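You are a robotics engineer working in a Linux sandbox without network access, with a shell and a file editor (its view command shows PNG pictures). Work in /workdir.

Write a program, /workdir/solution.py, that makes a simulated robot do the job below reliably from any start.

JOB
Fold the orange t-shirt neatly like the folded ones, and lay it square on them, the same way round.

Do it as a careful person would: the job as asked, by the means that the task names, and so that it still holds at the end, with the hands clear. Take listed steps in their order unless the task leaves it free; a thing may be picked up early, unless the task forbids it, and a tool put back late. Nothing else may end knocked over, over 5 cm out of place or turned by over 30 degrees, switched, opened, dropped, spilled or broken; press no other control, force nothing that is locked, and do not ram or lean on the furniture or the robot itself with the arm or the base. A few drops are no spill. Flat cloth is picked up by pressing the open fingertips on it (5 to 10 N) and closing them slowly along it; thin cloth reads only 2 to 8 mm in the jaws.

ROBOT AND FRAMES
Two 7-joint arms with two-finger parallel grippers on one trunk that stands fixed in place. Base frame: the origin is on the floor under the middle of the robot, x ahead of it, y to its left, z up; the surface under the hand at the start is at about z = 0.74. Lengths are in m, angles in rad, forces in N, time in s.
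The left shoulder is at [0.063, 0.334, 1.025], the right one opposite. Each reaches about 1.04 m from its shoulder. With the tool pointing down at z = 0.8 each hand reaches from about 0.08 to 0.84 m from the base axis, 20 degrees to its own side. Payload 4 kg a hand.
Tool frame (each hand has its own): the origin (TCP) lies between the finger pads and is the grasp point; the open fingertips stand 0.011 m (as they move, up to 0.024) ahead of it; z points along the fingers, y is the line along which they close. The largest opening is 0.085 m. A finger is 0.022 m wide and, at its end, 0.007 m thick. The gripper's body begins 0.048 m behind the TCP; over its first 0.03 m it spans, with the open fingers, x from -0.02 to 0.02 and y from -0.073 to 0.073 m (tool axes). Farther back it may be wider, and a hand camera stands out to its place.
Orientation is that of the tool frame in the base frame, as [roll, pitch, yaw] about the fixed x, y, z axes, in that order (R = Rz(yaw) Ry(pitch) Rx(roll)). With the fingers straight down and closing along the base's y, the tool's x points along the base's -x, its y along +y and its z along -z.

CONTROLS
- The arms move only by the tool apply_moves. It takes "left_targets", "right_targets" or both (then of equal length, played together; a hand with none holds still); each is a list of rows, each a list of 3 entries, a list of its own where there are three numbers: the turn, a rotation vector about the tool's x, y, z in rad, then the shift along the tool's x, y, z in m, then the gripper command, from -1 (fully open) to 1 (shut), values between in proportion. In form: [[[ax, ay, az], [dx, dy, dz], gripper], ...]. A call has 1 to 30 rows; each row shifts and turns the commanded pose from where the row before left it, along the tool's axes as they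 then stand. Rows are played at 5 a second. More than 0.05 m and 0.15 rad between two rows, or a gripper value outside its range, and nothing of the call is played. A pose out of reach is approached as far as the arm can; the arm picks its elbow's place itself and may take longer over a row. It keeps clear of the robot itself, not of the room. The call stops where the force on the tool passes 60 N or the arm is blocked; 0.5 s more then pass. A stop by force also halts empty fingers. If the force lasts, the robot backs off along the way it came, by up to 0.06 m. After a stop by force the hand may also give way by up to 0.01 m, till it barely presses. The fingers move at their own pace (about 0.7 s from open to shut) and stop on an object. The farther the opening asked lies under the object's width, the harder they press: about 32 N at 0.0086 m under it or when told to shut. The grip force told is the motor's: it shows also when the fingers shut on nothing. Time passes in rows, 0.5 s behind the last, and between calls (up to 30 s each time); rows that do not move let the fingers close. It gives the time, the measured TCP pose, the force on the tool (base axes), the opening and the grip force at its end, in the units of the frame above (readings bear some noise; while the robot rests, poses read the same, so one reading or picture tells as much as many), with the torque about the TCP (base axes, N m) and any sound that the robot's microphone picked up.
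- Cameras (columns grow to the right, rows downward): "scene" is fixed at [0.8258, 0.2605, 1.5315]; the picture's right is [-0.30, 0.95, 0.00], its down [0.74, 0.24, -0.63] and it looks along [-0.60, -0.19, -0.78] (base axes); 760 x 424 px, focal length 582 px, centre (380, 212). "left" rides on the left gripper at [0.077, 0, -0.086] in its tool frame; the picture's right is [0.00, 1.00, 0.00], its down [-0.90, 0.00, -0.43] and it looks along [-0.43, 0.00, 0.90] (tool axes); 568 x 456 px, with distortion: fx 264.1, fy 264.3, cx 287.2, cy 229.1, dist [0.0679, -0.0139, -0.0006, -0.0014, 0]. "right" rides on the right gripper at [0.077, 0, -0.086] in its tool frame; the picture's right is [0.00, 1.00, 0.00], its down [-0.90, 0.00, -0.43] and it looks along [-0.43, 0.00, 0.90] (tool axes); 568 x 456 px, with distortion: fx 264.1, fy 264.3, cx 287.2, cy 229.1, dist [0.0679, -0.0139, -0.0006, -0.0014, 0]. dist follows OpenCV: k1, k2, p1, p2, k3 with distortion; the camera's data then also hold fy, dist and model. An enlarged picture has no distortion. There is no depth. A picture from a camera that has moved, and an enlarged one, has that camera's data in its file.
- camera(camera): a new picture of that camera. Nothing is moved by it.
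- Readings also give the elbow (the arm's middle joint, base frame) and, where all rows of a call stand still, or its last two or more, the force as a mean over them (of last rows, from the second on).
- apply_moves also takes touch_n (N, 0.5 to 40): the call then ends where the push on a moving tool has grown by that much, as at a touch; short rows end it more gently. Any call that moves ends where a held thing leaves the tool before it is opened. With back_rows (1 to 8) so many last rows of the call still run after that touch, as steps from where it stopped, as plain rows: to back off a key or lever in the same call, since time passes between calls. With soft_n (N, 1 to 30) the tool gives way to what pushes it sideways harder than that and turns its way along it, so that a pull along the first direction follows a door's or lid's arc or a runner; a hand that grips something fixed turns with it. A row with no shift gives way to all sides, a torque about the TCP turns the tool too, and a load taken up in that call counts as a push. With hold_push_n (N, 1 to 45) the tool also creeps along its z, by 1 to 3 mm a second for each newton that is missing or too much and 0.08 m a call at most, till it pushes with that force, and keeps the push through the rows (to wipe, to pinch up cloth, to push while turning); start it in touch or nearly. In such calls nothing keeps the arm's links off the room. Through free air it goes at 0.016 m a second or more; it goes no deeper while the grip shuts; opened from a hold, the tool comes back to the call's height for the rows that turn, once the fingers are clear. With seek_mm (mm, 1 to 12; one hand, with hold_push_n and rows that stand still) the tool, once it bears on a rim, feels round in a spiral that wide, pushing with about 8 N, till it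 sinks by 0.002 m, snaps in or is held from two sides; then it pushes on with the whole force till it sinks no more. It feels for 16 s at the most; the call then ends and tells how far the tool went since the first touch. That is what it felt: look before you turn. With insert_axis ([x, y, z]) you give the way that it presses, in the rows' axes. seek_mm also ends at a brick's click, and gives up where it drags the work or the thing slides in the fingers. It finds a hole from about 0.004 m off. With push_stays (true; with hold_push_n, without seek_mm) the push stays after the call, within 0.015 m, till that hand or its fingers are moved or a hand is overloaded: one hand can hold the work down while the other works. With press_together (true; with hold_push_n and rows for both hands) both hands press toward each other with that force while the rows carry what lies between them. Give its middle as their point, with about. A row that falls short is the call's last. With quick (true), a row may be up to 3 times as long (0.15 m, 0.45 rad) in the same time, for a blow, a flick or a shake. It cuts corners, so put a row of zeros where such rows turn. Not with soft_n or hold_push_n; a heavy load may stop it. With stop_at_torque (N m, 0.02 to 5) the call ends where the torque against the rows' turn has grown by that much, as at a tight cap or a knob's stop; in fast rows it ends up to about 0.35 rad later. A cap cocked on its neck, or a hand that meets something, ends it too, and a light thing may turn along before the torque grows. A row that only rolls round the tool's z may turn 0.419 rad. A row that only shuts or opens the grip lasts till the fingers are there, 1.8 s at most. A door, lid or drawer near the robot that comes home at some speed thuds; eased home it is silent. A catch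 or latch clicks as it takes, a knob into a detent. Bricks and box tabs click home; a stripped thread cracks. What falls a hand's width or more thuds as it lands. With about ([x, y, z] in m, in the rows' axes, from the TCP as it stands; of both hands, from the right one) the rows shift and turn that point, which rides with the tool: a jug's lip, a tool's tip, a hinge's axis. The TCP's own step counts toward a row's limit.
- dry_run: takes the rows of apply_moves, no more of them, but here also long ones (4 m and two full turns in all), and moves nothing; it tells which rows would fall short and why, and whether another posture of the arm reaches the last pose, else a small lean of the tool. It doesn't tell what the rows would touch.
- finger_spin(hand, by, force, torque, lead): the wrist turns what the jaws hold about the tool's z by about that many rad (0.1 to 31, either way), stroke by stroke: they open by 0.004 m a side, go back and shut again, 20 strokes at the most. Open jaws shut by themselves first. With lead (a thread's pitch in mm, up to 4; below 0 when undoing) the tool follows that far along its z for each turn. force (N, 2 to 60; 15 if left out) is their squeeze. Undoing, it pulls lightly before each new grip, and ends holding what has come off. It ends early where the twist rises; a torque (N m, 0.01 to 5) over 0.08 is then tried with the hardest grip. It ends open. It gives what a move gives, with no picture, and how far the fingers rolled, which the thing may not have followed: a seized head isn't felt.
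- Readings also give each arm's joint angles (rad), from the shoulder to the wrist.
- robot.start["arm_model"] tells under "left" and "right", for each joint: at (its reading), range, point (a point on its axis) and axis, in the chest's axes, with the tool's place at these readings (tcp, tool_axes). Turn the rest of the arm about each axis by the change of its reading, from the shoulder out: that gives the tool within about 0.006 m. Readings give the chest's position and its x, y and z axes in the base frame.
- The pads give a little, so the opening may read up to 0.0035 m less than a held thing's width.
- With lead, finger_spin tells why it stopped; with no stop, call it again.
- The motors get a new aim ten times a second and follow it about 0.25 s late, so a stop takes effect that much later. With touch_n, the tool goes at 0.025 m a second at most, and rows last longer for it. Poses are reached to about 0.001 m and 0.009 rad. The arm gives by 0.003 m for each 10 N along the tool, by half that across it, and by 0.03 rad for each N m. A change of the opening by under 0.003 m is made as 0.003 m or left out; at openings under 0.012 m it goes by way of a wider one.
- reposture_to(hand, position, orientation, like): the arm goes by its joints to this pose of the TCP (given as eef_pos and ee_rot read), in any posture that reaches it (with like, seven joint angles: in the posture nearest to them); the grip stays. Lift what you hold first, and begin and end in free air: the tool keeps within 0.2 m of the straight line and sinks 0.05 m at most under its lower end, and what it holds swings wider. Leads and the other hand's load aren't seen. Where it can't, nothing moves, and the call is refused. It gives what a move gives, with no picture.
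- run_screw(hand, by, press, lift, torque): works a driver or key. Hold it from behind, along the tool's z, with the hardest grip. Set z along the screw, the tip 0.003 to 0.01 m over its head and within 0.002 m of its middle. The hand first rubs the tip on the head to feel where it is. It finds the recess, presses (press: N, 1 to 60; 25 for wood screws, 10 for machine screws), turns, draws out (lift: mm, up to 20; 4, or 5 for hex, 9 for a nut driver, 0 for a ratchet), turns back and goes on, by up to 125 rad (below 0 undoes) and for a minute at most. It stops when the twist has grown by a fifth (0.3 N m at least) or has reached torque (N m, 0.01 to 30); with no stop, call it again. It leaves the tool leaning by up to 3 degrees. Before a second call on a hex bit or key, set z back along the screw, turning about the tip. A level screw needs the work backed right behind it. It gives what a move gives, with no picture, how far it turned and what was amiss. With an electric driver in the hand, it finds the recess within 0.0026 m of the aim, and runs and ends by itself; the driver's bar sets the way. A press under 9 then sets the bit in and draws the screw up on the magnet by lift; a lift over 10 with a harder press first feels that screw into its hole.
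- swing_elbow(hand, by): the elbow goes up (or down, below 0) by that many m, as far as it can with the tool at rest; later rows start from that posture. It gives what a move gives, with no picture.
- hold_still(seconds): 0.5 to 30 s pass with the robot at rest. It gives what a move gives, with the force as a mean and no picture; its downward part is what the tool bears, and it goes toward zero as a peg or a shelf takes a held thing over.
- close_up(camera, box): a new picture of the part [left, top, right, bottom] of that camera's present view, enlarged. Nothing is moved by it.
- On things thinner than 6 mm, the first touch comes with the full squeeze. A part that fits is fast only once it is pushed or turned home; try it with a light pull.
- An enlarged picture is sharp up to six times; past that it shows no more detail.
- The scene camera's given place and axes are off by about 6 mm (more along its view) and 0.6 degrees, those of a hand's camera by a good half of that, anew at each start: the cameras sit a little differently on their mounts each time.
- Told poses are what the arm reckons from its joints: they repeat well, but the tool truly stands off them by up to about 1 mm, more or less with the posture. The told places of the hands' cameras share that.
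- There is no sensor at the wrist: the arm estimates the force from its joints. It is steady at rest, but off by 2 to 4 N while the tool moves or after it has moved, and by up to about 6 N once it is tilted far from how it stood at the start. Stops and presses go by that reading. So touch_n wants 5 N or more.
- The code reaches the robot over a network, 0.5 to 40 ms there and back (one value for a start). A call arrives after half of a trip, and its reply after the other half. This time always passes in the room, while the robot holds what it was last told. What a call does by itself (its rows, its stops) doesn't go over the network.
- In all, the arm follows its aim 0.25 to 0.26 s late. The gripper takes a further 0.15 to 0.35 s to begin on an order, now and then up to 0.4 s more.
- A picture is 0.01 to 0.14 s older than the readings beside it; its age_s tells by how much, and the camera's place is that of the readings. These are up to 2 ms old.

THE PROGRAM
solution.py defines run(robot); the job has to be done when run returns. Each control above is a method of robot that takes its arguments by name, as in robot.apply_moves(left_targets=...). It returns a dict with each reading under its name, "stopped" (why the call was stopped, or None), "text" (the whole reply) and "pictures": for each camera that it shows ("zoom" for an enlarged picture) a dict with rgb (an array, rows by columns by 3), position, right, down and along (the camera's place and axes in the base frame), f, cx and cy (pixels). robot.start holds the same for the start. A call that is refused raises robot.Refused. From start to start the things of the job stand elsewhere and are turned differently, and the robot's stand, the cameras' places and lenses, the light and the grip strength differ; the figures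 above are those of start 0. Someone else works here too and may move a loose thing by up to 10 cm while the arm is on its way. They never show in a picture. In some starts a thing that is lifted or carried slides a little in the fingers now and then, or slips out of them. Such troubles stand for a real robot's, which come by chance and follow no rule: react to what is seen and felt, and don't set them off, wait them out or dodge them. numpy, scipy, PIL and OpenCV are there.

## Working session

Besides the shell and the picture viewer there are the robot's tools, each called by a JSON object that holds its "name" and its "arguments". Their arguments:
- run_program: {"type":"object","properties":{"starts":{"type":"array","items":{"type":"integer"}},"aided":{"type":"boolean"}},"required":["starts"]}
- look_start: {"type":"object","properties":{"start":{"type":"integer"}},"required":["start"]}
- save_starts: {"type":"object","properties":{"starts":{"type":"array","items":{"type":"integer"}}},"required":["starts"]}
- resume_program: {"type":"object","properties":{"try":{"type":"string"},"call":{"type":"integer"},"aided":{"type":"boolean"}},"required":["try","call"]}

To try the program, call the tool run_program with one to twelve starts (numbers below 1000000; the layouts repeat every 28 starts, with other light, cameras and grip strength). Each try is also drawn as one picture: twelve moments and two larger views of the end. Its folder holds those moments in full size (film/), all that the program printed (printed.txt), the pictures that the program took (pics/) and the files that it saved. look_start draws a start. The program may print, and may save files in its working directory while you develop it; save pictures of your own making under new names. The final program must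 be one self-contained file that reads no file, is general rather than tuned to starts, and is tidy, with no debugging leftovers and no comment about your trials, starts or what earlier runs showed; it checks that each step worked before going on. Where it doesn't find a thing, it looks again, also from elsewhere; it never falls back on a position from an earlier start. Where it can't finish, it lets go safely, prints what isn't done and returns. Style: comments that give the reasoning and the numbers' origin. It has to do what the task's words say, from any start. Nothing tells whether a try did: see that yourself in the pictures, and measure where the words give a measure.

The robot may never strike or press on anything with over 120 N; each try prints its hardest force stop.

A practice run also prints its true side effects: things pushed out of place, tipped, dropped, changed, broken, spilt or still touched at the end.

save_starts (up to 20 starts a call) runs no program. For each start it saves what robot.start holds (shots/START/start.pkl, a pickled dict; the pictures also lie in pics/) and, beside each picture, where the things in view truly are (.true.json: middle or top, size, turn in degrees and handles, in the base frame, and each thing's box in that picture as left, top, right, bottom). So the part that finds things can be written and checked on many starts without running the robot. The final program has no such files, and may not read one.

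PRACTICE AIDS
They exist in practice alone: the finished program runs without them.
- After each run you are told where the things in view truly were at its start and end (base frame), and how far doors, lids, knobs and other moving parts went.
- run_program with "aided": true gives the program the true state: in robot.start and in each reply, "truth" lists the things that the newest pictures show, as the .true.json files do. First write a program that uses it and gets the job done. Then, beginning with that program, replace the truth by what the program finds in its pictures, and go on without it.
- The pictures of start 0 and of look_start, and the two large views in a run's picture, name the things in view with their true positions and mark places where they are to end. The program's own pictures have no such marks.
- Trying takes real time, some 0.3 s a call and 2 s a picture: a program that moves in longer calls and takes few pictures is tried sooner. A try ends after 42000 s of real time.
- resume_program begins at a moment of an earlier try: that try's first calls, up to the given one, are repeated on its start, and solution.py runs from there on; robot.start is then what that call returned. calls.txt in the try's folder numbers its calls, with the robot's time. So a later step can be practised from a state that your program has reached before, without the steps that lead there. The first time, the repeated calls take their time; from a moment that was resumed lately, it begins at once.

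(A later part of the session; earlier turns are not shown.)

```bash
cd /workdir/dev; cat src/a_head.py src/b_arms.py
```

```text
"""Fold the orange t-shirt like those on the pile and lay it on them.

The cloth is too soft to be flipped over by an edge, and a pinch takes only its top sheets,
so every step lets gravity do the shaping:
 1. Hang the heap by its two outermost tips, the sleeves, and lay it out to bare the hem.
 2. Hang it by the hem corners and lay it flat, print up, collar away from the robot.
 3. On each side lift the fold line, so that the flap hangs, and lay the shirt back over it.
 4. Lift the strip where it is to fold across, and lay both halves together on the pile.
All places come from the hand cameras, whose pictures are projected onto the table's plane.
Lengths are in m; angles in degrees, except in the rows sent to the robot.
"""
import cv2
import numpy as np
from scipy import ndimage
from scipy.spatial.transform import Rotation

HANDS = ("left", "right")
SIDE = {"left": 1, "right": -1}
UP = np.array([0.0, 0.0, 1.0])

# From the robot's description.
TABLE = 0.74
FULL_OPENING = 0.085
TIP_AHEAD, TIP_HALF_WIDTH = 0.024, 0.011            # the shut fingertips, from the TCP
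CAMERA_PLACE = np.array([0.077, 0.0, -0.086])       # tool frame
CAMERA_TILT = 25.5                                  # its view is turned so far from the fingers
SHOULDER = {"left": np.array([0.063, 0.334, 1.025]), "right": np.array([0.063, -0.334, 1.025])}
POST = np.array([-0.04, 0.0])                       # the trunk's upright, as the scene camera shows it
UPPER_ARM, FOREARM, WRIST_TO_TCP = 0.421, 0.314, 0.311      # distances in its arm model
# Corners of the gripper's body and of a 9 cm wide camera housing, in the tool frame.
HAND_CORNERS = np.array([[x, side * y, z] for side in (-1, 1) for x, y, z in
                         ((0.02, 0.073, -0.048), (-0.02, 0.073, -0.048), (0.095, 0.045, -0.07))])


class Trouble(Exception):
    """A step did not work; the text says what was seen or felt."""


def unit(vector):
    return np.asarray(vector, float) / np.linalg.norm(vector)


def direction(azimuth):
    return np.array([np.cos(np.radians(azimuth)), np.sin(np.radians(azimuth))])


def azimuth_of(vector):
    return float(np.degrees(np.arctan2(vector[1], vector[0])))


class Frame:
    """Axes on the table: `ahead` points the way of the collar, `left` across it."""

    def __init__(self, origin, heading):
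        self.origin, self.heading = np.asarray(origin, float), float(heading)
        self.ahead, self.left = direction(heading), direction(heading + 90)

    def point(self, ahead, left):
        return self.origin + np.multiply.outer(ahead, self.ahead) + np.multiply.outer(left, self.left)

    def local(self, points):
        offset = np.asarray(points) - self.origin
        return offset @ self.ahead, offset @ self.left


# ---------------------------------------------------------------- poses that the arms can reach

def tilt(lean, toward):
    """The turn that swings downward fingers by `lean` toward an azimuth."""
    return Rotation.from_rotvec([*direction(toward - 90) * lean, 0], degrees=True).as_matrix()


def tool(yaw, lean=0.0):
    """Fingers down, camera on the side of azimuth `yaw`; they close across that azimuth.
    A lean toward the camera's side keeps both fingertips level."""
    down = Rotation.from_euler("xyz", [180, 0, yaw], degrees=True).as_matrix()
    return tilt(lean, yaw) @ down


def bearing(hand, point):
    return azimuth_of(np.asarray(point)[:2] - SHOULDER[hand][:2])


def tip_pose(xy, z, turn):
    """The TCP pose that puts the lowest corner of the fingertips at (xy, z)."""
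    tip = TIP_AHEAD * turn[:, 2] - TIP_HALF_WIDTH * np.clip(turn[2, 0] / 0.25, -1, 1) * turn[:, 0]
    lowest = TIP_AHEAD * turn[2, 2] - TIP_HALF_WIDTH * abs(turn[2, 0])
    return np.array([xy[0] - tip[0], xy[1] - tip[1], z - lowest]), turn


def arm_joints(hand, position, turn):
    """Shoulder, elbow and wrist at a TCP pose, with the elbow up."""
    shoulder, wrist = SHOULDER[hand], position - WRIST_TO_TCP * turn[:, 2]
    span, along = np.linalg.norm(wrist - shoulder), unit(wrist - shoulder)
    cosine = min(1.0, (UPPER_ARM ** 2 + span ** 2 - FOREARM ** 2) / (2 * UPPER_ARM * span))
    raised = np.sqrt(1 - cosine ** 2) * unit(UP - along[2] * along + 1e-9)
    return shoulder, shoulder + UPPER_ARM * (cosine * along + raised), wrist


def arm_points(hand, position, turn):
    """Points along an arm, from the foot of its column to the gripper's body."""
    chain = np.array([SHOULDER[hand] - 0.25 * UP, *arm_joints(hand, position, turn), position - 0.1 * turn[:, 2]])
    return np.linspace(chain[:-1], chain[1:], 8).reshape(-1, 3)


def strain(hand, position, turn, other=None):
    """How far a pose lies outside the arm's easy range; 0 inside it. The wrist can be 0.245 to
    0.735 from the shoulder and bend by 2.04 rad; near those limits rows fall short.
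    Links are 0.09 thick, so their axes keep 0.15 from the post and from `other`, the other arm's points."""
    shoulder, elbow, wrist = arm_joints(hand, position, turn)
    span = np.linalg.norm(wrist - shoulder)
    bend = np.arccos(np.clip(unit(wrist - elbow) @ turn[:, 2], -1, 1))
    points = arm_points(hand, position, turn)
    gap = np.linalg.norm(points[:, :2] - POST, axis=1).min()
    if other is not None:
        gap = min(gap, np.linalg.norm(points[:, None] - other, axis=2).min())
    return max(0.0, span - 0.705, 0.28 - span, 0.2 * (bend - 1.85), 0.15 - gap)


def carry_pose(hand, xy, z, turn, floor=TABLE, other=None):
    """Fingertips at (xy, z), leaning from `turn` no more than the reach asks for, and raised
    where the leaning body or camera would come within 10 mm of the floor."""
    toward = np.clip(bearing(hand, xy), -70, 70)
    best = None
    for lean in sorted(range(-30, 91, 2), key=abs):
        position, leaning = tip_pose(xy, z, tilt(lean, toward) @ turn)
        position[2] = max(position[2], floor + 0.01 - (HAND_CORNERS @ leaning[2]).min())
        excess = strain(hand, position, leaning, other)
        if best is None or excess < best[0]:
            best = excess, position, leaning
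        if excess == 0:
            break
    return best[1:]


def hover_pose(hand, xy, z, turn, other=None):
    """Fingertips at height z over xy, or drawn back toward the shoulder till the arm is at ease."""
    poses = [tip_pose(xy - back * direction(bearing(hand, xy)), z, turn) for back in np.arange(0, 0.3, 0.02)]
    return min(poses, key=lambda pose: strain(hand, *pose, other))


class Grasp:
    """How a hand pinches at a place: with the yaw asked for, or as near it as the reach allows.
    `stations` are where it must reach so turned: (shift, height, the other arm's points there)."""

    def __init__(self, hand, xy, yaw, z=TABLE, stations=((0, 0.03, None),)):
        self.xy, self.z = np.asarray(xy, float), z
        # Leaning back by more than 18 degrees brings the camera down to the table. Half a turn
        # closes the same way, so it costs little; the last joint allows 150 degrees each way.
        options = sorted((((change + 90) % 180 - 90) ** 2 + 0.1 * change ** 2 + 0.5 * lean ** 2, change, lean)
                         for change in range(-180, 180, 6) for lean in range(-18, 61, 3)
                         if abs(yaw + change - bearing(hand, xy)) < 150)
        self.excess = np.inf
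        for _, change, lean in options:
            turn = tool(yaw + change, lean)
            excess = max(strain(hand, *tip_pose(xy + shift, z + height, turn), other) for shift, height, other in stations)
            if excess < self.excess:
                self.excess, self.yaw, self.turn = excess, yaw + change, turn
            if excess == 0:
                break

    def pose(self, height, shift=0.0):
        """`height` over the place, and `shift` along the fingers' width."""
        return tip_pose(self.xy + shift * direction(self.yaw), self.z + height, self.turn)


def view_pose(hand, target):
    """A pose whose camera looks at `target` from 0.56 over the table, as steeply as the reach allows.
    The middle of the picture's clear part lies 16.5 degrees above the camera's axis."""
    above, easy = np.array([*target, TABLE + 0.56]), SHOULDER[hand] + [0.35, 0, 0.2]
    for share in np.linspace(0, 1, 21):
        eye = above + share * (easy - above)
        turn = tool(0, CAMERA_TILT - 16.5 + np.degrees(np.arctan2(target[0] - eye[0], eye[2] - TABLE)))
        if strain(hand, eye - turn @ CAMERA_PLACE, turn) == 0:
            break
    return eye - turn @ CAMERA_PLACE, turn


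# ---------------------------------------------------------------- moving

class Arms:
    """Plays paths given in the base frame. A stop on a path maps each moving hand to
    (position, turn) or (position, turn, opening)."""

    ROW_SHIFT, ROW_TURN = 0.045, 0.135      # a tenth under what a row may do

    def __init__(self, robot):
        self.robot, self.reading = robot, robot.start
        self.aim = {hand: (*self.measured(hand), FULL_OPENING) for hand in HANDS}

    def measured(self, hand):
        return (np.array(self.reading[hand + "_eef_pos"], float),
                Rotation.from_euler("xyz", self.reading[hand + "_ee_rot"]).as_matrix())

    def miss(self, stop):
        """The largest distance of a hand from a stop, a radian counting as 0.15 m."""
        gaps = []
        for hand, pose in stop.items():
            position, turn = self.measured(hand)
            gaps += [np.linalg.norm(pose[0] - position), 0.15 * Rotation.from_matrix(turn.T @ pose[1]).magnitude()]
        return max(gaps)

    def holds(self, hand):
        """Shut on nothing the jaws read 0; one sheet of this cloth reads about 2 mm."""
        return self.aim[hand][2] == 0 and self.reading[hand + "_gripper_width"] > 0.0008

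    def track(self, stops, step):
        """The stops with as many poses between them as the rows' limits need."""
        last = {hand: self.aim[hand] for hand in stops[0]}
        poses = []
        for stop in stops:
            goal = {hand: (*stop[hand], last[hand][2])[:3] for hand in last}
            turns = {hand: Rotation.from_matrix(last[hand][1].T @ goal[hand][1]).as_rotvec() for hand in last}
            count = int(max(max(np.linalg.norm(goal[hand][0] - last[hand][0]) / step,
                                np.linalg.norm(turns[hand]) / self.ROW_TURN) for hand in last)) + 1
            for share in np.arange(1, count + 1) / count:
                poses.append({hand: ((1 - share) * position + share * goal[hand][0],
                                     turn @ Rotation.from_rotvec(share * turns[hand]).as_matrix(),
                                     (1 - share) * opening + share * goal[hand][2])
                              for hand, (position, turn, opening) in last.items()})
            last = goal
        return poses

    def go(self, *stops, step=ROW_SHIFT):
        poses, shortfalls = self.track(stops, step), 0
        while poses:
            part, poses = poses[:30], poses[30:]
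            targets = {}
            for hand in part[0]:
                rows = targets[hand + "_targets"] = []
                for pose in part:
                    (position, turn, _), (goal, goal_turn, opening) = self.aim[hand], pose[hand]
                    rows.append([Rotation.from_matrix(turn.T @ goal_turn).as_rotvec().tolist(),
                                 (turn.T @ (goal - position)).tolist(),
                                 float(np.clip(1 - 2 * opening / FULL_OPENING, -1, 1))])
                    self.aim[hand] = pose[hand]
            self.reading = self.robot.apply_moves(**targets, quick=step > self.ROW_SHIFT)
            if self.reading["stopped"] or self.miss(part[-1]) > 0.012:
                # The call ended early: find the row, and take the path up again behind it.
                row = int(np.argmin([self.miss(pose) for pose in part]))
                for hand in part[0]:
                    self.aim[hand] = (*self.measured(hand), part[row][hand][2])
                shortfalls += 1
                if self.reading["stopped"] or shortfalls > 5:
                    raise Trouble(self.reading["stopped"] or "the arms cannot follow the path")
                rest = (part + poses)[row + 2:]
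                poses = self.track(rest, step) if rest else []

    def travel(self, hand, position, turn, opening=FULL_OPENING):
        """Take an empty hand through free air. Rows let the elbow and wrist wind up over time,
        so an arm that has left its plain posture, or has far to turn, goes by its joints."""
        joints = np.abs(self.reading[hand + "_joint angles"])
        swing = Rotation.from_matrix(self.aim[hand][1].T @ turn).magnitude()
        if joints[2] > 0.7 or joints[4] > 1.2 or swing > 2.2:
            toward = bearing(hand, position)
            first, last = -SIDE[hand] * np.radians([toward, (azimuth_of(turn[:, 0]) - toward + 180) % 360 - 180])
            try:
                self.reading = self.robot.reposture_to(
                    hand=hand, position=position.tolist(),
                    orientation=Rotation.from_matrix(turn).as_euler("xyz").tolist(),
                    like=[first, 0.4, 0.0, 1.4, 0.0, 1.3, last])
                self.aim[hand] = (*self.measured(hand), self.aim[hand][2])
            except self.robot.Refused:
                pass                    # the rows below take it there
        self.go({hand: (position, turn, opening)})

    def picture(self, hand):
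        return self.robot.camera(camera=hand)["pictures"][hand]
```

```bash
cd /workdir/dev; cat src/c_see.py
```

```text
# ---------------------------------------------------------------- the table from above

CELL = 0.002                                        # about one pixel from 0.55 m
GRID = np.stack(np.meshgrid(np.arange(0.10, 1.30, CELL), np.arange(-0.80, 1.00, CELL), indexing="ij"), -1)
CLOTH = TABLE + 0.003                               # the height of flat cloth's outline


def project(picture, xy, z):
    """The pixels at which a hand camera shows the points (xy, z), and how finely it shows them:
    0 outside the picture and in its lower part, where the fingers are."""
    offset = np.concatenate([xy, np.full_like(xy[..., :1], z)], -1) - np.asarray(picture["position"])
    depth = np.maximum(offset @ np.asarray(picture["along"]), 1e-3)
    x, y = (np.clip(offset @ np.asarray(picture[axis]) / depth, -1.3, 1.3) for axis in ("right", "down"))
    k1, k2, p1, p2, k3 = picture.get("dist", np.zeros(5))
    r2 = x * x + y * y
    radial = 1 + r2 * (k1 + r2 * (k2 + r2 * k3))
    # OpenCV counts from the middle of the first pixel, the camera's data from its corner.
    u = picture["f"] * (x * radial + 2 * p1 * x * y + p2 * (r2 + 2 * x * x)) + picture["cx"] - 0.5
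    v = picture.get("fy", picture["f"]) * (y * radial + p1 * (r2 + 2 * y * y) + 2 * p2 * x * y) + picture["cy"] - 0.5
    rows, columns = picture["rgb"].shape[:2]
    clear = (y < 0.12) & (u > 2) & (u < columns - 3) & (v > 2) & (v < rows - 3)
    return u.astype(np.float32), v.astype(np.float32), clear / (offset * offset).sum(-1)


def shades(picture):
    """Per pixel: orangeness, which is 0 half-way between table and cloth, and log brightness.
    log(red / green) hardly changes with light and shadow: about 0.1 on the wood, 0.65 on the cloth.
    On the cloth log(green / blue) is about as large; yellow and brown things have four times that."""
    rgb = cv2.GaussianBlur(picture["rgb"].astype(np.float32), (0, 0), 0.8) + 4
    redness = np.log(rgb[..., 0] / rgb[..., 1])
    redness[np.log(rgb[..., 1] / rgb[..., 2]) > np.maximum(2.2 * redness, 0.6)] = 0.1
    lit = redness[rgb[..., 0] > 60]
    wood, cloth = np.median(np.append(lit[lit < 0.38], 0.1)), np.median(np.append(lit[lit >= 0.38], 0.65))
    return np.dstack([redness - (wood + cloth) / 2, np.log(rgb.mean(-1))]).astype(np.float32)


def polygon_mask(points):
    mask = np.zeros(GRID.shape[:2], np.uint8)
    cells = np.round((np.asarray(points) - GRID[0, 0]) / CELL).astype(np.int32)
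    cv2.fillConvexPoly(mask, cv2.convexHull(cells[:, ::-1].copy()), 1)
    return mask > 0


def sample(image, points):
    """A map's values at points on the table."""
    cells = (np.asarray(points) - GRID[0, 0]) / CELL
    return ndimage.map_coordinates(image.astype(np.float32), np.moveaxis(cells, -1, 0), order=1)


class TopView:
    """Pictures put together on the plane at height z. With a pile given, it and what it hides
    count as unseen, since it has the shirt's colour."""

    def __init__(self, pictures, z=CLOTH, pile=None):
        finest = np.zeros(GRID.shape[:2])
        values = np.zeros((*finest.shape, 2), np.float32)
        for picture in pictures:
            u, v, fineness = project(picture, GRID, z)
            if pile:
                fineness[polygon_mask(pile.silhouette(np.asarray(picture["position"]), z))] = 0
            finer = fineness > finest
            values[finer] = cv2.remap(shades(picture), u, v, cv2.INTER_LINEAR)[finer]
            finest[finer] = fineness[finer]
        self.seen, self.brightness = finest > 0, values[..., 1]
        # Closing bridges the dark creases, opening drops specks of noise.
        orange = (self.seen & (values[..., 0] > 0)).astype(np.uint8)
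        orange = cv2.morphologyEx(orange, cv2.MORPH_CLOSE, np.ones((3, 3), np.uint8))
        self.orange = ndimage.binary_fill_holes(cv2.morphologyEx(orange, cv2.MORPH_OPEN, np.ones((3, 3), np.uint8)))

    def patches(self):
        """The masks of the orange things of 0.02 m2 or more (a fifth of a folded shirt), largest first."""
        labels, count = ndimage.label(self.orange)
        areas = np.bincount(labels.ravel(), minlength=count + 1) * CELL ** 2
        return [labels == label for label in np.argsort(-areas) if label and areas[label] > 0.02]

    def cut_off(self, mask):
        """How much of a patch's outline, in m, borders on what was not seen."""
        return CELL * np.count_nonzero(ndimage.binary_dilation(mask) & ~self.seen)

    def edge(self, mask, points, way):
        """How far from each point a patch ends along `way`; nan where that end was not seen."""
        steps = np.arange(-0.9, 0.9, CELL / 2)
        inside = sample(mask, points[:, None] + steps[:, None] * way) > 0.5
        ends = steps[len(steps) - 1 - np.argmax(inside[:, ::-1], 1)] + CELL / 4
        visible = sample(self.seen, points + (ends[:, None] + 0.005) * way) > 0.99
        return np.where(inside.any(1) & visible, ends, np.nan)


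def contour_of(mask):
    """A patch's outline as cells (column, row)."""
    return max(cv2.findContours(mask.astype(np.uint8), cv2.RETR_EXTERNAL, cv2.CHAIN_APPROX_NONE)[0], key=len)


def places(cells):
    return np.asarray(cells, float).reshape(-1, 2)[:, ::-1] * CELL + GRID[0, 0]


def box_of(mask):
    """The smallest rectangle round a patch: its frame (along the longer side, facing away from
    the robot), its length and width, and the share of it that the patch fills."""
    corners = places(cv2.boxPoints(cv2.minAreaRect(contour_of(mask))))
    short, long = sorted((corners[1] - corners[0], corners[2] - corners[1]), key=np.linalg.norm)
    length, width = np.linalg.norm(long), np.linalg.norm(short)
    frame = Frame(corners.mean(0), (azimuth_of(long) + 90) % 180 - 90)
    return frame, length, width, mask.sum() * CELL ** 2 / (length * width)


def find_collar(mask, heading):
    """The middle of the line between the collar's two tips, or None. The neckline makes a bay
    in the outline, about 0.14 wide and 0.02 deep, that opens toward `heading`."""
    outline = contour_of(mask)
    hull = np.sort(cv2.convexHull(outline, returnPoints=False).ravel())
    outline, centre = places(outline), GRID[mask].mean(0)
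    best, collar = 0.0005, None         # m2; a third of the bay's area
    for first, last in zip(hull, np.append(hull[1:], hull[0] + len(outline))):
        shore = outline[np.arange(first, last + 1) % len(outline)]
        width = np.linalg.norm(shore[-1] - shore[0])
        if not 0.08 < width < 0.20:
            continue
        along = (shore[-1] - shore[0]) / width
        outward = np.array([along[1], -along[0]])
        outward *= np.sign(outward @ (shore[0] - centre))
        offset, depth = (shore - shore[0]) @ along, (shore[0] - shore) @ outward
        areas = depth * np.gradient(offset)
        if outward @ direction(heading) > 0.9 and areas.sum() > best:
            best, collar = areas.sum(), shore[0] + along * (areas @ offset) / areas.sum()
    return collar


def find_table(pictures, things):
    """The x of the table's near and far edge: the first clear steps in brightness or colour
    before and behind the things on it. Grain and shadows stay under 0.15, the edges are over 0.5."""
    (near, right), (far, left) = things.min(0), things.max(0)
    band, x = GRID[:, (GRID[0, :, 1] > right - 0.05) & (GRID[0, :, 1] < left + 0.15)], GRID[:, 0, 0]
    changes = []
    for picture in pictures:
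        u, v, fineness = project(picture, band, TABLE)
        values = cv2.remap(shades(picture), u, v, cv2.INTER_LINEAR)
        bare = ndimage.binary_erosion((fineness > 0) & (values[..., 0] < 0), iterations=4)
        changes.append(np.ma.array(np.roll(values, -3, 0) - np.roll(values, 3, 0), mask=np.dstack([~bare] * 2)))
    changes = np.ma.concatenate(changes, 1)
    seen = changes[..., 0].count(1) >= 40
    step = seen * np.linalg.norm(np.ma.median(changes, 1).filled(0) * [4, 1], axis=1)
    edges = x[(step > 0.28) & (step == ndimage.maximum_filter1d(step, 9))]
    before, behind = edges[(edges < near + 0.005) & (edges > near - 0.15)], edges[edges > far + 0.1]
    return (before[-1] if len(before) else near), (behind[0] if len(behind) else x[seen][-1])


class Pile(Frame):
    """The folded shirts: a frame at their middle, their size and the height of their top."""

    def __init__(self, origin, heading, length, width, top):
        super().__init__(origin, heading)
        self.length, self.width, self.top = length, width, top

    def corners(self, margin=0.0):
        return self.point(np.array([1, 1, -1, -1]) * (self.length / 2 + margin),
                          np.array([1, -1, -1, 1]) * (self.width / 2 + margin))

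    def silhouette(self, eye, z):
        """Points round what the pile covers of the plane at height z, seen from `eye`."""
        corners = self.corners(0.015)
        return np.vstack([corners, eye[:2] + (corners - eye[:2]) * (eye[2] - z) / (eye[2] - self.top)])


def height_of(pictures, frame):
    """The height at which two pictures of one camera agree best on the print and the collar."""
    patch = frame.point(*np.meshgrid(np.arange(-0.12, 0.16, CELL), np.arange(-0.10, 0.10, CELL), indexing="ij"))
    images = [shades(picture)[..., 1].copy() for picture in pictures]
    heights, scores = np.arange(TABLE + 0.005, TABLE + 0.12, 0.001), []
    for z in heights:
        views = [cv2.remap(image, *project(picture, patch, z)[:2], cv2.INTER_LINEAR) for picture, image in zip(pictures, images)]
        # The hand's shadow moves with it, so only fine detail counts.
        details = [(view - cv2.GaussianBlur(view, (0, 0), 4)).ravel() for view in views]
        scores.append(np.corrcoef(details)[0, 1])
    return float(heights[np.argmax(scores)])


def measure_pile(pictures, rough):
    """The pile in two pictures from above it, or None where they don't show all of it."""
    top = height_of(pictures, rough)
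    view = TopView(pictures, top)
    masks = [mask for mask in view.patches() if sample(mask, rough.origin[None])[0] > 0.5]
    if not masks or view.cut_off(masks[0]) > 0.02:
        return None
    frame, _, _, filled = box_of(masks[0])
    if filled < 0.85:
        return None
    for heading in (frame.heading, frame.heading + 180):
        collar = find_collar(masks[0], heading)
        if collar is not None:
            frame = Frame(frame.origin, heading)
            along, across = frame.point(np.linspace(-0.12, 0.10, 23), 0), frame.point(0, np.linspace(-0.1, 0.1, 21))
            left, right = (np.nanmedian(view.edge(masks[0], along, way)) for way in (frame.left, -frame.left))
            front, back = frame.local(collar)[0], np.nanmedian(view.edge(masks[0], across, -frame.ahead))
            return Pile(frame.point((front - back) / 2, (left - right) / 2), heading, front + back, left + right, top)
    return None


def outermost(mask, way, inset):
    """The place farthest along `way` that is at least `inset` inside a patch."""
    inner = GRID[ndimage.distance_transform_edt(mask) * CELL >= inset]
    return inner[np.argmax(inner @ way)]


def straight_line(positions, values):
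    """(slope, offset) of a line through the values that were seen, deaf to a few strays; or None."""
    positions, values = positions[np.isfinite(values)], values[np.isfinite(values)]
    if len(values) < 6:
        return None
    first, second = np.triu_indices(len(values), 1)
    slope = np.median((values[second] - values[first]) / (positions[second] - positions[first]))
    return slope, np.median(values - slope * positions)
```

```bash
cd /workdir/dev; cat src/d_job.py; echo ------; cat hooks.py; echo ------; cat devrun.py; echo -----; cat var.py; echo -----; cat build.sh
```

```text
# ---------------------------------------------------------------- the job

# The shirt as it lies flat, measured in pictures from above.
SHIRT_LENGTH, SHIRT_WIDTH = 0.68, 0.47
INSET, CLOSE = 0.016, 0.05


class Job:
    def __init__(self, robot):
        self.arms = Arms(robot)
        self.pile = self.view = self.shirt = None       # the last look and the shirt's mask in it
        self.near = self.far = None                     # x of the table's edges
        self.shirt_y = None                             # where to look for the shirt
        self.grasps = {}

    # ---- looking

    def scan(self, hand, y):
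        """Three overlapping pictures that cover the table's depth."""
        pictures = []
        for x in (0.62, 0.40, 0.90):
            self.arms.travel(hand, *view_pose(hand, (x, y)))
            pictures.append(self.arms.picture(hand))
        return pictures

    def park(self, hand, y):
        self.arms.travel(hand, *view_pose(hand, (0.58, SIDE[hand] * max(0.33, SIDE[hand] * y + 0.45))))

    def survey(self):
        """Find the table, the pile and the shirt. Of two orange things the squarer is the pile."""
        for left, right in ((0.3, -0.25), (0.5, -0.1), (0.15, -0.45)):
            self.park("right", left)
            pictures = self.scan("left", left) + self.scan("right", right)
            view = TopView(pictures)
            patches = sorted(view.patches()[:2], key=lambda mask: box_of(mask)[3])
            if len(patches) == 2 and all(view.cut_off(mask) < 0.02 for mask in patches):
                self.near, self.far = find_table(pictures, GRID[patches[0] | patches[1]])
                self.shirt_y = GRID[patches[0]][:, 1].mean()
                if self.look_at_pile(box_of(patches[1])[0]):
                    return
        raise Trouble("the shirt and the pile were not both found")

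    def pile_pictures(self, centre):
        """Two pictures 0.16 apart, the second nearer the shoulder, so that it is in reach too."""
        self.park("left", centre[1])
        outward = np.sign(centre[1] - SHOULDER["right"][1])
        position, turn = view_pose("right", centre + [0, 0.08 * outward])
        pictures = []
        for shift in (0.0, -0.16 * outward):
            self.arms.travel("right", position + [0, shift, 0], turn)
            pictures.append(self.arms.picture("right"))
        return pictures

    def look_at_pile(self, rough):
        """Measure the pile; where it isn't wholly in view, centre on what is and look again."""
        for _ in range(3):
            pictures = self.pile_pictures(rough.origin)
            pile = measure_pile(pictures, rough)
            if pile:
                self.pile = pile
                return True
            boxes = [box_of(mask)[0] for mask in TopView(pictures).patches()]
            near = [box for box in boxes if np.linalg.norm(box.origin - rough.origin) < 0.15]
            if not near:
                break
            rough = near[0]
        return False

    def look(self):
        """Look at the shirt from above; from elsewhere if it lies to one side or doesn't show."""
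        for shift in (0.0, 0.0, 0.3, -0.3):
            y = self.shirt_y + shift
            self.park("right", y)
            view = TopView(self.scan("left", y), pile=self.pile)
            if view.patches():
                self.view, self.shirt = view, view.patches()[0]
                self.shirt_y = GRID[self.shirt][:, 1].mean()
                if abs(self.shirt_y - y) < 0.15:
                    return
        raise Trouble("the shirt is not to be seen")

    def side_edge(self, frame, side, start, end):
        """The shirt's left (1) or right (-1) edge between two distances behind a frame's origin,
        as (slope, offset) in that frame, or None where the pile or the table's edge hides it."""
        ahead = -np.arange(start, end, 0.01)
        ahead = ahead[frame.point(ahead, 0)[:, 0] > self.near + 0.03]
        return straight_line(ahead, side * self.view.edge(self.shirt, frame.point(ahead, 0), side * frame.left))

    def collar(self):
        """The collar's middle. Where a tip is turned over, the neckline makes no bay; the
        shoulders still slope away from it, so the middle of the farthest 0.025 serves."""
        collar = find_collar(self.shirt, 0)
        cloth = GRID[self.shirt]
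        end = cloth[:, 0].max()
        if collar is None or collar[0] < end - 0.03:
            collar = np.array([end, cloth[cloth[:, 0] > end - 0.025, 1].mean()])
        return collar

    def flat_frame(self):
        """The frame at the collar of the shirt if it lies flat, collar away from the robot; or None."""
        collar = self.collar()
        frame = Frame(collar, 0)
        # Between 0.32 and 0.52 behind the collar the outline is the body's, clear of the sleeves.
        edges = {side: self.side_edge(frame, side, 0.32, 0.52) for side in (1, -1)}
        edges = {side: np.polyval(line, -0.42) for side, line in edges.items() if line}
        if not edges or len(edges) == 2 and edges[1] - edges[-1] < 0.85 * SHIRT_WIDTH:
            return None
        middle = np.mean([edge - side * SHIRT_WIDTH / 2 for side, edge in edges.items()])
        frame = Frame(collar, azimuth_of([0.42, -middle]))
        # Shoulders that lie flat end 0.03 behind the collar's tips at the fold lines.
        shoulders = self.view.edge(self.shirt, frame.point(0, np.array([-0.5, 0.5]) * self.pile.width), frame.ahead)
        return frame if abs(frame.heading) < 20 and not np.any(shoulders < -0.07) else None

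    def strip_frame(self, sides):
        """The frame at the collar, along the edges folded so far, and how far each of them lies
        from it; None where such an edge isn't straight or the flap still shows beside it."""
        collar = self.collar()
        lines = [self.side_edge(Frame(collar, 0), side, 0.08, 0.42) for side in sides]
        if not all(lines):
            return None
        frame = Frame(collar, azimuth_of([1, np.mean(lines, 0)[0]]))
        points, offsets = frame.point(-np.arange(0.06, 0.42, 0.01), 0), {}
        for side in sides:
            edge = self.view.edge(self.shirt, points, side * frame.left)
            offsets[side] = np.nanmedian(edge)
            if np.nanmax(edge) > offsets[side] + 0.025 or abs(offsets[side] - self.pile.width / 2) > 0.03:
                return None
        return frame, offsets

    def lies_as_seen(self):
        """Whether the outline round both pinches, now seen from close by, is where it was.
        The view from so low differs in up to a fifth of the cells where cloth is heaped."""
        for hand, grasp in self.grasps.items():
            view = TopView([self.arms.picture(hand)], pile=self.pile)
            window = view.seen & self.view.seen & (np.linalg.norm(GRID - grasp.xy, axis=-1) < 0.11)
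            window &= GRID[..., 0] > self.near
            if np.count_nonzero(window & (view.orange != self.shirt)) > 0.2 * np.count_nonzero(window):
                return False
        return True

    # ---- pinching, carrying, letting go

    def take(self, plan, opening):
        """Pinch the shirt with both hands where `plan` says. If it was moved while they were on
        their way, look and plan anew."""
        self.grasps, confirmed = plan(), False
        for looks_left in (2, 1, 0):
            if max(grasp.excess for grasp in self.grasps.values()) > 0.02:
                raise Trouble("the shirt lies out of reach")
            for hand, grasp in self.grasps.items():
                self.arms.travel(hand, *hover_pose(hand, grasp.xy, grasp.z + 0.2, grasp.turn, self.other_arm(hand)), opening)
                self.arms.go({hand: grasp.pose(0.09)})
            if confirmed or not looks_left or self.lies_as_seen():
                break
            self.rise(0.1)
            self.look()
            earlier, self.grasps = self.grasps, plan()
            confirmed = all(np.linalg.norm(earlier[hand].xy - self.grasps[hand].xy) < 0.015 for hand in HANDS)
        self.pinch(opening)

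    def other_arm(self, hand):
        other = HANDS[hand == "left"]
        return arm_points(other, *self.arms.aim[other][:2])

    def pinch(self, opening):
        """Press the fingertips on the cloth, close them along it and lift by 0.03.
        A path that ends 2 mm under the table's top presses with 4 to 10 N, as the arm gives.
        Rows that only close would each wait for the fingers, so they also sway by half a mm."""
        hands = HANDS
        for depth in (0.002, 0.003, 0.004):
            def at(height, width, shift=0.0):
                return {hand: (*self.grasps[hand].pose(height, shift), width) for hand in hands}
            if depth > 0.002:
                opening += 0.006
                self.arms.go(at(0.03, opening), at(0.05, opening), at(0.05, opening))
            closing = [at(-depth, opening * max(0, 1 - row / 3), 0.0005 * (-1) ** row) for row in range(1, 8)]
            self.arms.go(at(0.05, opening), at(0.01 - depth, opening), at(-depth, opening), *closing, at(0.015, 0), at(0.03, 0))
            hands = [hand for hand in HANDS if not self.arms.holds(hand)]
            if not hands:
                return
        raise Trouble(f"the {hands[0]} hand cannot pinch the cloth")

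    def carry(self, *stops, step=Arms.ROW_SHIFT):
        self.arms.go(*stops, step=step)
        for hand in HANDS:
            if not self.arms.holds(hand):
                raise Trouble(f"the cloth slipped from the {hand} hand")

    def abreast(self, frame, half, z, turns, floor=TABLE):
        """The stop with the hands `half` to either side of a frame's origin. `turns` holds their
        orientations for a frame that faces along x."""
        spin = Rotation.from_euler("z", frame.heading, degrees=True).as_matrix()
        return {hand: carry_pose(hand, frame.point(0, SIDE[hand] * half), z, spin @ turns[hand], floor) for hand in HANDS}

    def farthest(self, frame, ahead, half, z, turns):
        """The largest distance along a frame, up to `ahead`, at which both hands reach abreast."""
        for ahead in ahead - np.arange(0, 0.5, 0.01):
            stop = self.abreast(Frame(frame.point(ahead, 0), frame.heading), half, z, turns)
            if all(strain(hand, *stop[hand]) == 0 for hand in HANDS):
                break
        return ahead

    def let_go(self, outward):
        """Open a little and leave sideways over the cloth's edge, so that the finger that is
        inside the fold doesn't lift it."""
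        start = {hand: self.arms.aim[hand] for hand in HANDS}
        self.arms.go(*({hand: (position + [*(out * outward), up], turn, 0.035) for hand, (position, turn, _) in start.items()}
                       for out, up in ((0, 0.001), (0.001, 0.002), (0.002, 0.003), (0.015, 0.005), (0.025, 0.015), (0.025, 0.06))))
        self.rise(0.08)

    def rise(self, height):
        """Lift both hands; a right hand that has reached in under the left arm also withdraws."""
        stop, other = {}, None
        for hand in HANDS:
            position, turn, _ = self.arms.aim[hand]
            tip = position + TIP_AHEAD * turn[:, 2]
            stop[hand] = hover_pose(hand, tip[:2], tip[2] + height, turn, other)
            other = arm_points(hand, *stop[hand])
        self.arms.go(stop)

    # ---- the steps

    def lane(self, clearance):
        """The line along x that lies `clearance` left of the pile, and no nearer the middle than
        suits the left hand, which takes the far end."""
        return max(0.09, self.pile.corners()[:, 1].max() + clearance)

    def spread(self):
        """Hang the shirt by its outermost tips and lay it down away from the robot, hem first."""
        def plan():
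            # 0.024 inside the outline, both fingers stand on cloth.
            return {hand: Grasp(hand, outermost(self.shirt, direction(90 * SIDE[hand]), 0.024), 90 * SIDE[hand]) for hand in HANDS}
        self.take(plan, 0.04)
        turns = {hand: tool(self.grasps[hand].yaw) for hand in HANDS}
        line = Frame((0, self.lane(0.31)), 0)
        start = self.near + 0.10

        def at(x, height, half=0.26):
            # The sleeve ends are 0.57 apart, less what the pinches gather.
            x = self.farthest(line, min(x, self.far - 0.12), half, TABLE + height, turns)
            return self.abreast(Frame(line.point(x, 0), 0), half, TABLE + height, turns)
        # From the sleeves the hem hangs 0.54 lower. Leading by more than the hands sink drags it flat.
        self.carry(at(start + 0.15, 0.29, 0.24), at(start + 0.03, 0.58), at(start, 0.55), at(start + 0.05, 0.48),
                   at(start + 0.30, 0.36), at(start + 0.50, 0.10), at(start + 0.52, 0.05))
        self.let_go(line.ahead)
        self.shirt_y = line.origin[1]

    def lay_flat(self):
        """Hang the shirt by its hem corners, swing the collar out and draw the hem back over the table."""
        def plan():
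            corners = {hand: outermost(self.shirt, direction(135 * SIDE[hand]), 0.0) for hand in HANDS}
            hem = Frame((0, 0), np.clip(azimuth_of(corners["left"] - corners["right"]) - 90, -30, 30))
            # The fingers close along the hem: 0.016 keeps their width on cloth, 0.012 more their opening.
            return {hand: Grasp(hand, outermost(self.shirt, direction(hem.heading + 135 * SIDE[hand]), 0.016)
                                - SIDE[hand] * 0.012 * hem.left, hem.heading) for hand in HANDS}
        self.take(plan, 0.04)
        hem = self.grasps["left"].xy - self.grasps["right"].xy
        half = np.clip(np.linalg.norm(hem), SHIRT_WIDTH - 0.065, SHIRT_WIDTH - 0.045) / 2
        turns = {hand: tool(self.grasps[hand].yaw - np.clip(azimuth_of(hem) - 90, -30, 30)) for hand in HANDS}
        # Clear of the pile if both arms reach there; else the flap that is tucked in first may lie on it.
        line = Frame((0, min(self.lane(0.28), max(0.16, self.lane(0.175)))), 0)

        def at(x, height):
            return self.abreast(Frame(line.point(x, 0), 0), half, TABLE + height, turns)
        # The collar is to end as far out as the left hand can pinch, or as keeps the hem on the table.
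        # A last drag of 0.06 pulls it straight. What the reach lacks, a swing makes up: the collar
        # goes on by about 0.35 s times the speed at which the hands stop.
        hang, drag = SHIRT_LENGTH + 0.025, 0.06
        landing = min(self.near + SHIRT_LENGTH + 0.02, 0.98) + drag
        turning = self.farthest(line, min(landing - 0.05, self.far - 0.11), half, TABLE + hang, turns)
        step = np.clip((landing - turning) / 0.35 * 0.2, Arms.ROW_SHIFT, 0.09)
        landing = min(landing, turning + 0.35 * step / 0.2)
        end = max(landing - drag - SHIRT_LENGTH + 0.02, 0.2)
        self.carry(at(min(GRID[self.shirt][:, 0].min() + 0.1, turning - 0.35), 0.3), at(turning - 0.35, hang), at(turning, hang), at(turning, hang),
                   at(turning - 0.04, hang - 0.17), step=step)
        self.carry(at((turning + end) / 2, 0.33), at(end + 0.08, 0.06), at(end, 0.025))
        self.let_go(-line.ahead)
        self.shirt_y = line.origin[1]

    def tuck(self, side, fold_line):
        """Turn one side under. `fold_line` gives a frame on that line, level with the collar."""
        line = None

        def plan():
            nonlocal line
            line = fold_line()
            ends = [self.view.edge(self.shirt, line.origin[None], way)[0] for way in (line.ahead, -line.ahead)]
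            if np.isnan(ends[0]):
                raise Trouble("the shoulder does not show")
            # The hem may hang over the table's edge.
            back = np.nanmin([ends[1], (line.origin[0] - self.near) / line.ahead[0]])
            far = Grasp("left", line.point(ends[0] - 0.02, 0), line.heading)
            # The right hand works under the left arm, also at the top of the path below.
            stations = [(shift, height, arm_points("left", *carry_pose("left", far.xy + shift, TABLE + height, far.turn)))
                        for shift, height in ((0, 0.06), (-side * 0.13 * line.left, 0.11))]
            return {"left": far, "right": Grasp("right", line.point(0.025 - back, 0), line.heading, stations=stations)}
        self.take(plan, 0.04)

        def at(inward, height):
            # 4 mm more at each end keep the fold line taut.
            shift = -side * inward * line.left
            far = carry_pose("left", self.grasps["left"].xy + shift + 0.004 * line.ahead, TABLE + height, self.grasps["left"].turn)
            near = carry_pose("right", self.grasps["right"].xy + shift - 0.004 * line.ahead, TABLE + height, self.grasps["right"].turn,
                              other=arm_points("left", *far))
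            return {"left": far, "right": near}
        # Flap and sleeve are up to 0.16 wide. Lifted by that much they hang free, go inward with
        # the hands, touch down there and stay while the shirt is laid back over them.
        self.carry(*(at(inward, height) for inward, height in (
            (0.05, 0.115), (0.13, 0.165), (0.17, 0.165), (0.17, 0.165), (0.17, 0.165),
            (0.155, 0.11), (0.08, 0.055), (0, 0.025), (0, 0.015))))
        self.let_go(side * line.left)

    def fold_onto_pile(self):
        """Lift the strip at the cross fold, and lay it on the pile from the collar's end on."""
        fold = None

        def plan():
            nonlocal fold
            strip = self.strip_frame((1, -1))
            if not strip:
                raise Trouble("the strip has lost its shape")
            # The bend takes up 8 mm of the length.
            fold = Frame(strip[0].point(-self.pile.length - 0.008, 0), strip[0].heading)
            points = fold.point(np.linspace(-0.025, 0.025, 6), 0)
            grasps = {}
            for hand in HANDS:
                way = SIDE[hand] * fold.left
                edge = np.nanmedian(self.view.edge(self.shirt, points, way))
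                grasps[hand] = Grasp(hand, fold.origin + (edge - INSET) * way, azimuth_of(way))
            return grasps
        self.take(plan, 0.045)
        pile, (left, right) = self.pile, (self.grasps[hand].xy for hand in HANDS)
        fold, wide = Frame((left + right) / 2, fold.heading), np.linalg.norm(left - right) / 2 + 0.002

        def turns(lean):
            return {hand: tilt(lean * (CLOSE < 0.095), -90 * SIDE[hand]) @ tool(self.grasps[hand].yaw - fold.heading) for hand in HANDS}
        # Held taut, the fold would let the flaps swing open beneath the pinches. With the hands
        # 0.1 apart the strip hangs in pleats that keep them in; the fingers lean to make room.
        close, hang = min(CLOSE, wide), pile.top + pile.length + 0.055
        lift = [self.abreast(Frame(fold.point(ahead, 0), fold.heading), half, z, turns(15))
                for ahead, z, half in ((0.015, TABLE + 0.1, (wide + close) / 2), (0.05, TABLE + 0.24, close), (0.1, hang, close))]
        # The fold's edge ends 0.025 behind the fingers. Starting 0.38 before that drags the collar
        # by some 0.1, which flattens it.
        end = 0.010 - pile.length / 2
        start = self.farthest(pile, end + 0.38, close, hang, turns(15))
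        # Speeding up and slowing down over five rows, the period of its swing, leaves it hanging still.
        first, last = fold.point(0.1, 0), pile.point(start, 0)
        speeds = np.convolve(np.ones(int(np.linalg.norm(last - first) / 0.043) + 1), np.ones(5))
        across = [self.abreast(Frame(first + share * (last - first), fold.heading + share * (pile.heading - fold.heading)), close, hang, turns(15))
                  for share in np.cumsum(speeds) / speeds.sum()]
        self.carry(*lift, *across)
        self.carry(*(self.abreast(Frame(pile.point(min(start, end + before), 0), pile.heading), half, pile.top + height, turns(lean), pile.top)
                     for before, height, half, lean in ((0.37, 0.36, close, 15), (0.30, 0.28, close, 15), (0.22, 0.2, (wide + close) / 2, 15),
                                                        (0.06, 0.06, wide, 5), (0, 0.025, wide, 0))))
        self.let_go(-pile.ahead)

    # ---- the order of the steps, with their checks

    def first_fold(self):
        frame = self.flat_frame()
        if not frame:
            raise Trouble("the shirt no longer lies flat")
        # A fold's edge comes to lie about 8 mm outside the pinched line.
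        return Frame(frame.point(0, 0.008 - self.pile.width / 2), frame.heading)

    def second_fold(self):
        strip = self.strip_frame((-1,))
        if not strip:
            raise Trouble("the right side is not folded under")
        frame, offsets = strip
        # Half-way between the right width and a centred collar.
        edge = self.pile.width / 2 + (self.pile.width / 2 - 0.002 - offsets[-1]) / 2
        return Frame(frame.point(0, edge - 0.008), frame.heading)

    def do(self):
        self.survey()
        self.look()
        self.spread()
        self.look()
        self.lay_flat()
        self.look()
        self.tuck(-1, self.first_fold)
        self.look()
        self.tuck(1, self.second_fold)
        self.look()
        self.look_at_pile(self.pile)
        self.fold_onto_pile()
        self.pile_pictures(self.pile.origin)


def run(robot):
    Job(robot).do()
------


# ================= development hooks =================
import time as _time, pickle as _pickle
_T0 = _time.time()
def LOG(*a):
    with open('log.txt', 'a') as f: print(*a, file=f)
class Logged:
    def __init__(self, robot):
        self._r = robot; self.start = robot.start; self.Refused = robot.Refused; self.n = 0; self.lastT = None
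    def __getattr__(self, name):
        fn = getattr(self._r, name)
        def call(**kw):
            self.n += 1
            try: r = fn(**kw)
            except self.Refused as e:
                LOG('REFUSED', name, str(e)[:200]); raise
            if name in ('camera', 'close_up'): LOG(f'#{self.n} {name} {kw["camera"]}'); return r
            extra = [l[:200] for l in r["text"].split("\n") if not l.startswith(("time:", "left_", "right_", "chest")) and "joints allow" not in l]
            n = len(kw.get('left_targets') or kw.get('right_targets') or [])
            LOG(f"#{self.n} [{_time.time()-_T0:5.0f}s] t={r['time']} {name[:5]}{n}", *[f"{h[0]} {np.round(r[h+'_eef_pos'],3).tolist()} w={r[h+'_gripper_width']} F={np.round(r[h+'_ft_force'],1).tolist()}" for h in HANDS], extra or '')
            LOG('       J', *[np.round(r[h+'_joint angles'],2).tolist() for h in HANDS])
            for t in r.get('truth', []) or []:
                if isinstance(t, dict) and t['name'] == 'orange t-shirt':
                    s = str({k: v for k, v in t.items() if k not in ('name', 'box')})
                    if s != self.lastT: LOG('       T', s)
                    self.lastT = s
            return r
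        return call
IDS = {0: [0.8258, 0.2605, 1.5315], 1: [0.6479, 0.6174, 1.2846], 2: [0.9334, -0.0858, 1.3889], 3: [0.8486, -0.0703, 1.4157], 4: [0.8846, 0.1993, 1.3932], 5: [0.8543, 0.3874, 1.3026], 6: [0.9449, -0.1682, 1.3278], 7: [0.9678, -0.1361, 1.3455], 8: [0.8452, 0.3076, 1.4359], 9: [0.1201, -0.3737, 1.4048], 10: [0.7722, -0.2762, 1.435], 11: [0.6558, -0.3373, 1.3404], 12: [0.8667, -0.2659, 1.3509], 13: [0.7577, 0.3821, 1.4451], 14: [0.8978, -0.1532, 1.3711], 15: [0.8518, 0.0021, 1.5064], 16: [0.7939, 0.2441, 1.4439], 17: [0.8714, 0.2983, 1.3339], 18: [0.7764, -0.2526, 1.5277], 19: [0.1356, 0.799, 1.4776], 20: [0.0984, 0.2656, 1.5024], 21: [0.846, 0.1335, 1.3803], 22: [0.8311, 0.3033, 1.3656], 23: [0.8742, 0.1007, 1.3895], 24: [0.7723, 0.1186, 1.5125], 25: [0.9667, -0.1523, 1.3084], 26: [0.8919, 0.1399, 1.4427], 27: [0.9261, 0.2455, 1.4113]}
def variant(robot):
    p = np.array(robot.start['pictures']['scene']['position'])
    return min(IDS, key=lambda k: np.linalg.norm(p - IDS[k]))
------
def _wrap(name):
    fn = getattr(Job, name)
    def w(self, *a, **k):
        global STEP
        if name in ('spread', 'lay_flat', 'tuck', 'fold_onto_pile'): STEP = name
        LOG('>>', name); r = fn(self, *a, **k)
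        if name == 'look_at_pile': LOG('   pile', r, np.round(self.pile.origin, 3), round(self.pile.heading, 1), np.round([self.pile.length, self.pile.width, self.pile.top], 3), 'table', self.near, self.far)
        if name == 'lies_as_seen': LOG('   seen', r)
        if name == 'take': LOG('   grasps', {h: (np.round(g.xy, 3).tolist(), round(g.yaw), round(float(np.degrees(np.arccos(min(1, -g.turn[2, 2]))))), round(g.excess, 3)) for h, g in self.grasps.items()})
        if name == 'carry' and STEP == 'fold_onto_pile':
            for c in ('scene', 'left', 'right'): self.arms.robot.camera(camera=c)
        return r
    setattr(Job, name, w)
STEP = None
for _n in ('look_at_pile', 'lies_as_seen', 'take', 'spread', 'lay_flat', 'tuck', 'fold_onto_pile', 'look', 'carry'): _wrap(_n)
_run = run
def run(robot):
    r = Logged(robot)
    setup(r)
    try: _run(r)
    except Trouble as e: print('TROUBLE', e); LOG('TROUBLE', e)
-----
def setup(robot):
    global INSET, CLOSE
    v = variant(robot); k = {3: 0, 1: 0, 6: 0, 8: 1, 2: 1, 7: 1, 12: 2, 4: 2, 9: 2, 21: 3, 5: 3, 10: 3}.get(v, 0)
    INSET, CLOSE = [(0.016, 0.09), (0.04, 1), (0.04, 0.075), (0.016, 1)][k]
    LOG('variant', v, INSET, CLOSE)
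-----
#!/bin/bash
cd /workdir; cat dev/src/[a-z]_*.py > dev/final.py; cat dev/final.py dev/hooks.py dev/devrun.py ${1:-dev/var.py} > solution.py
```

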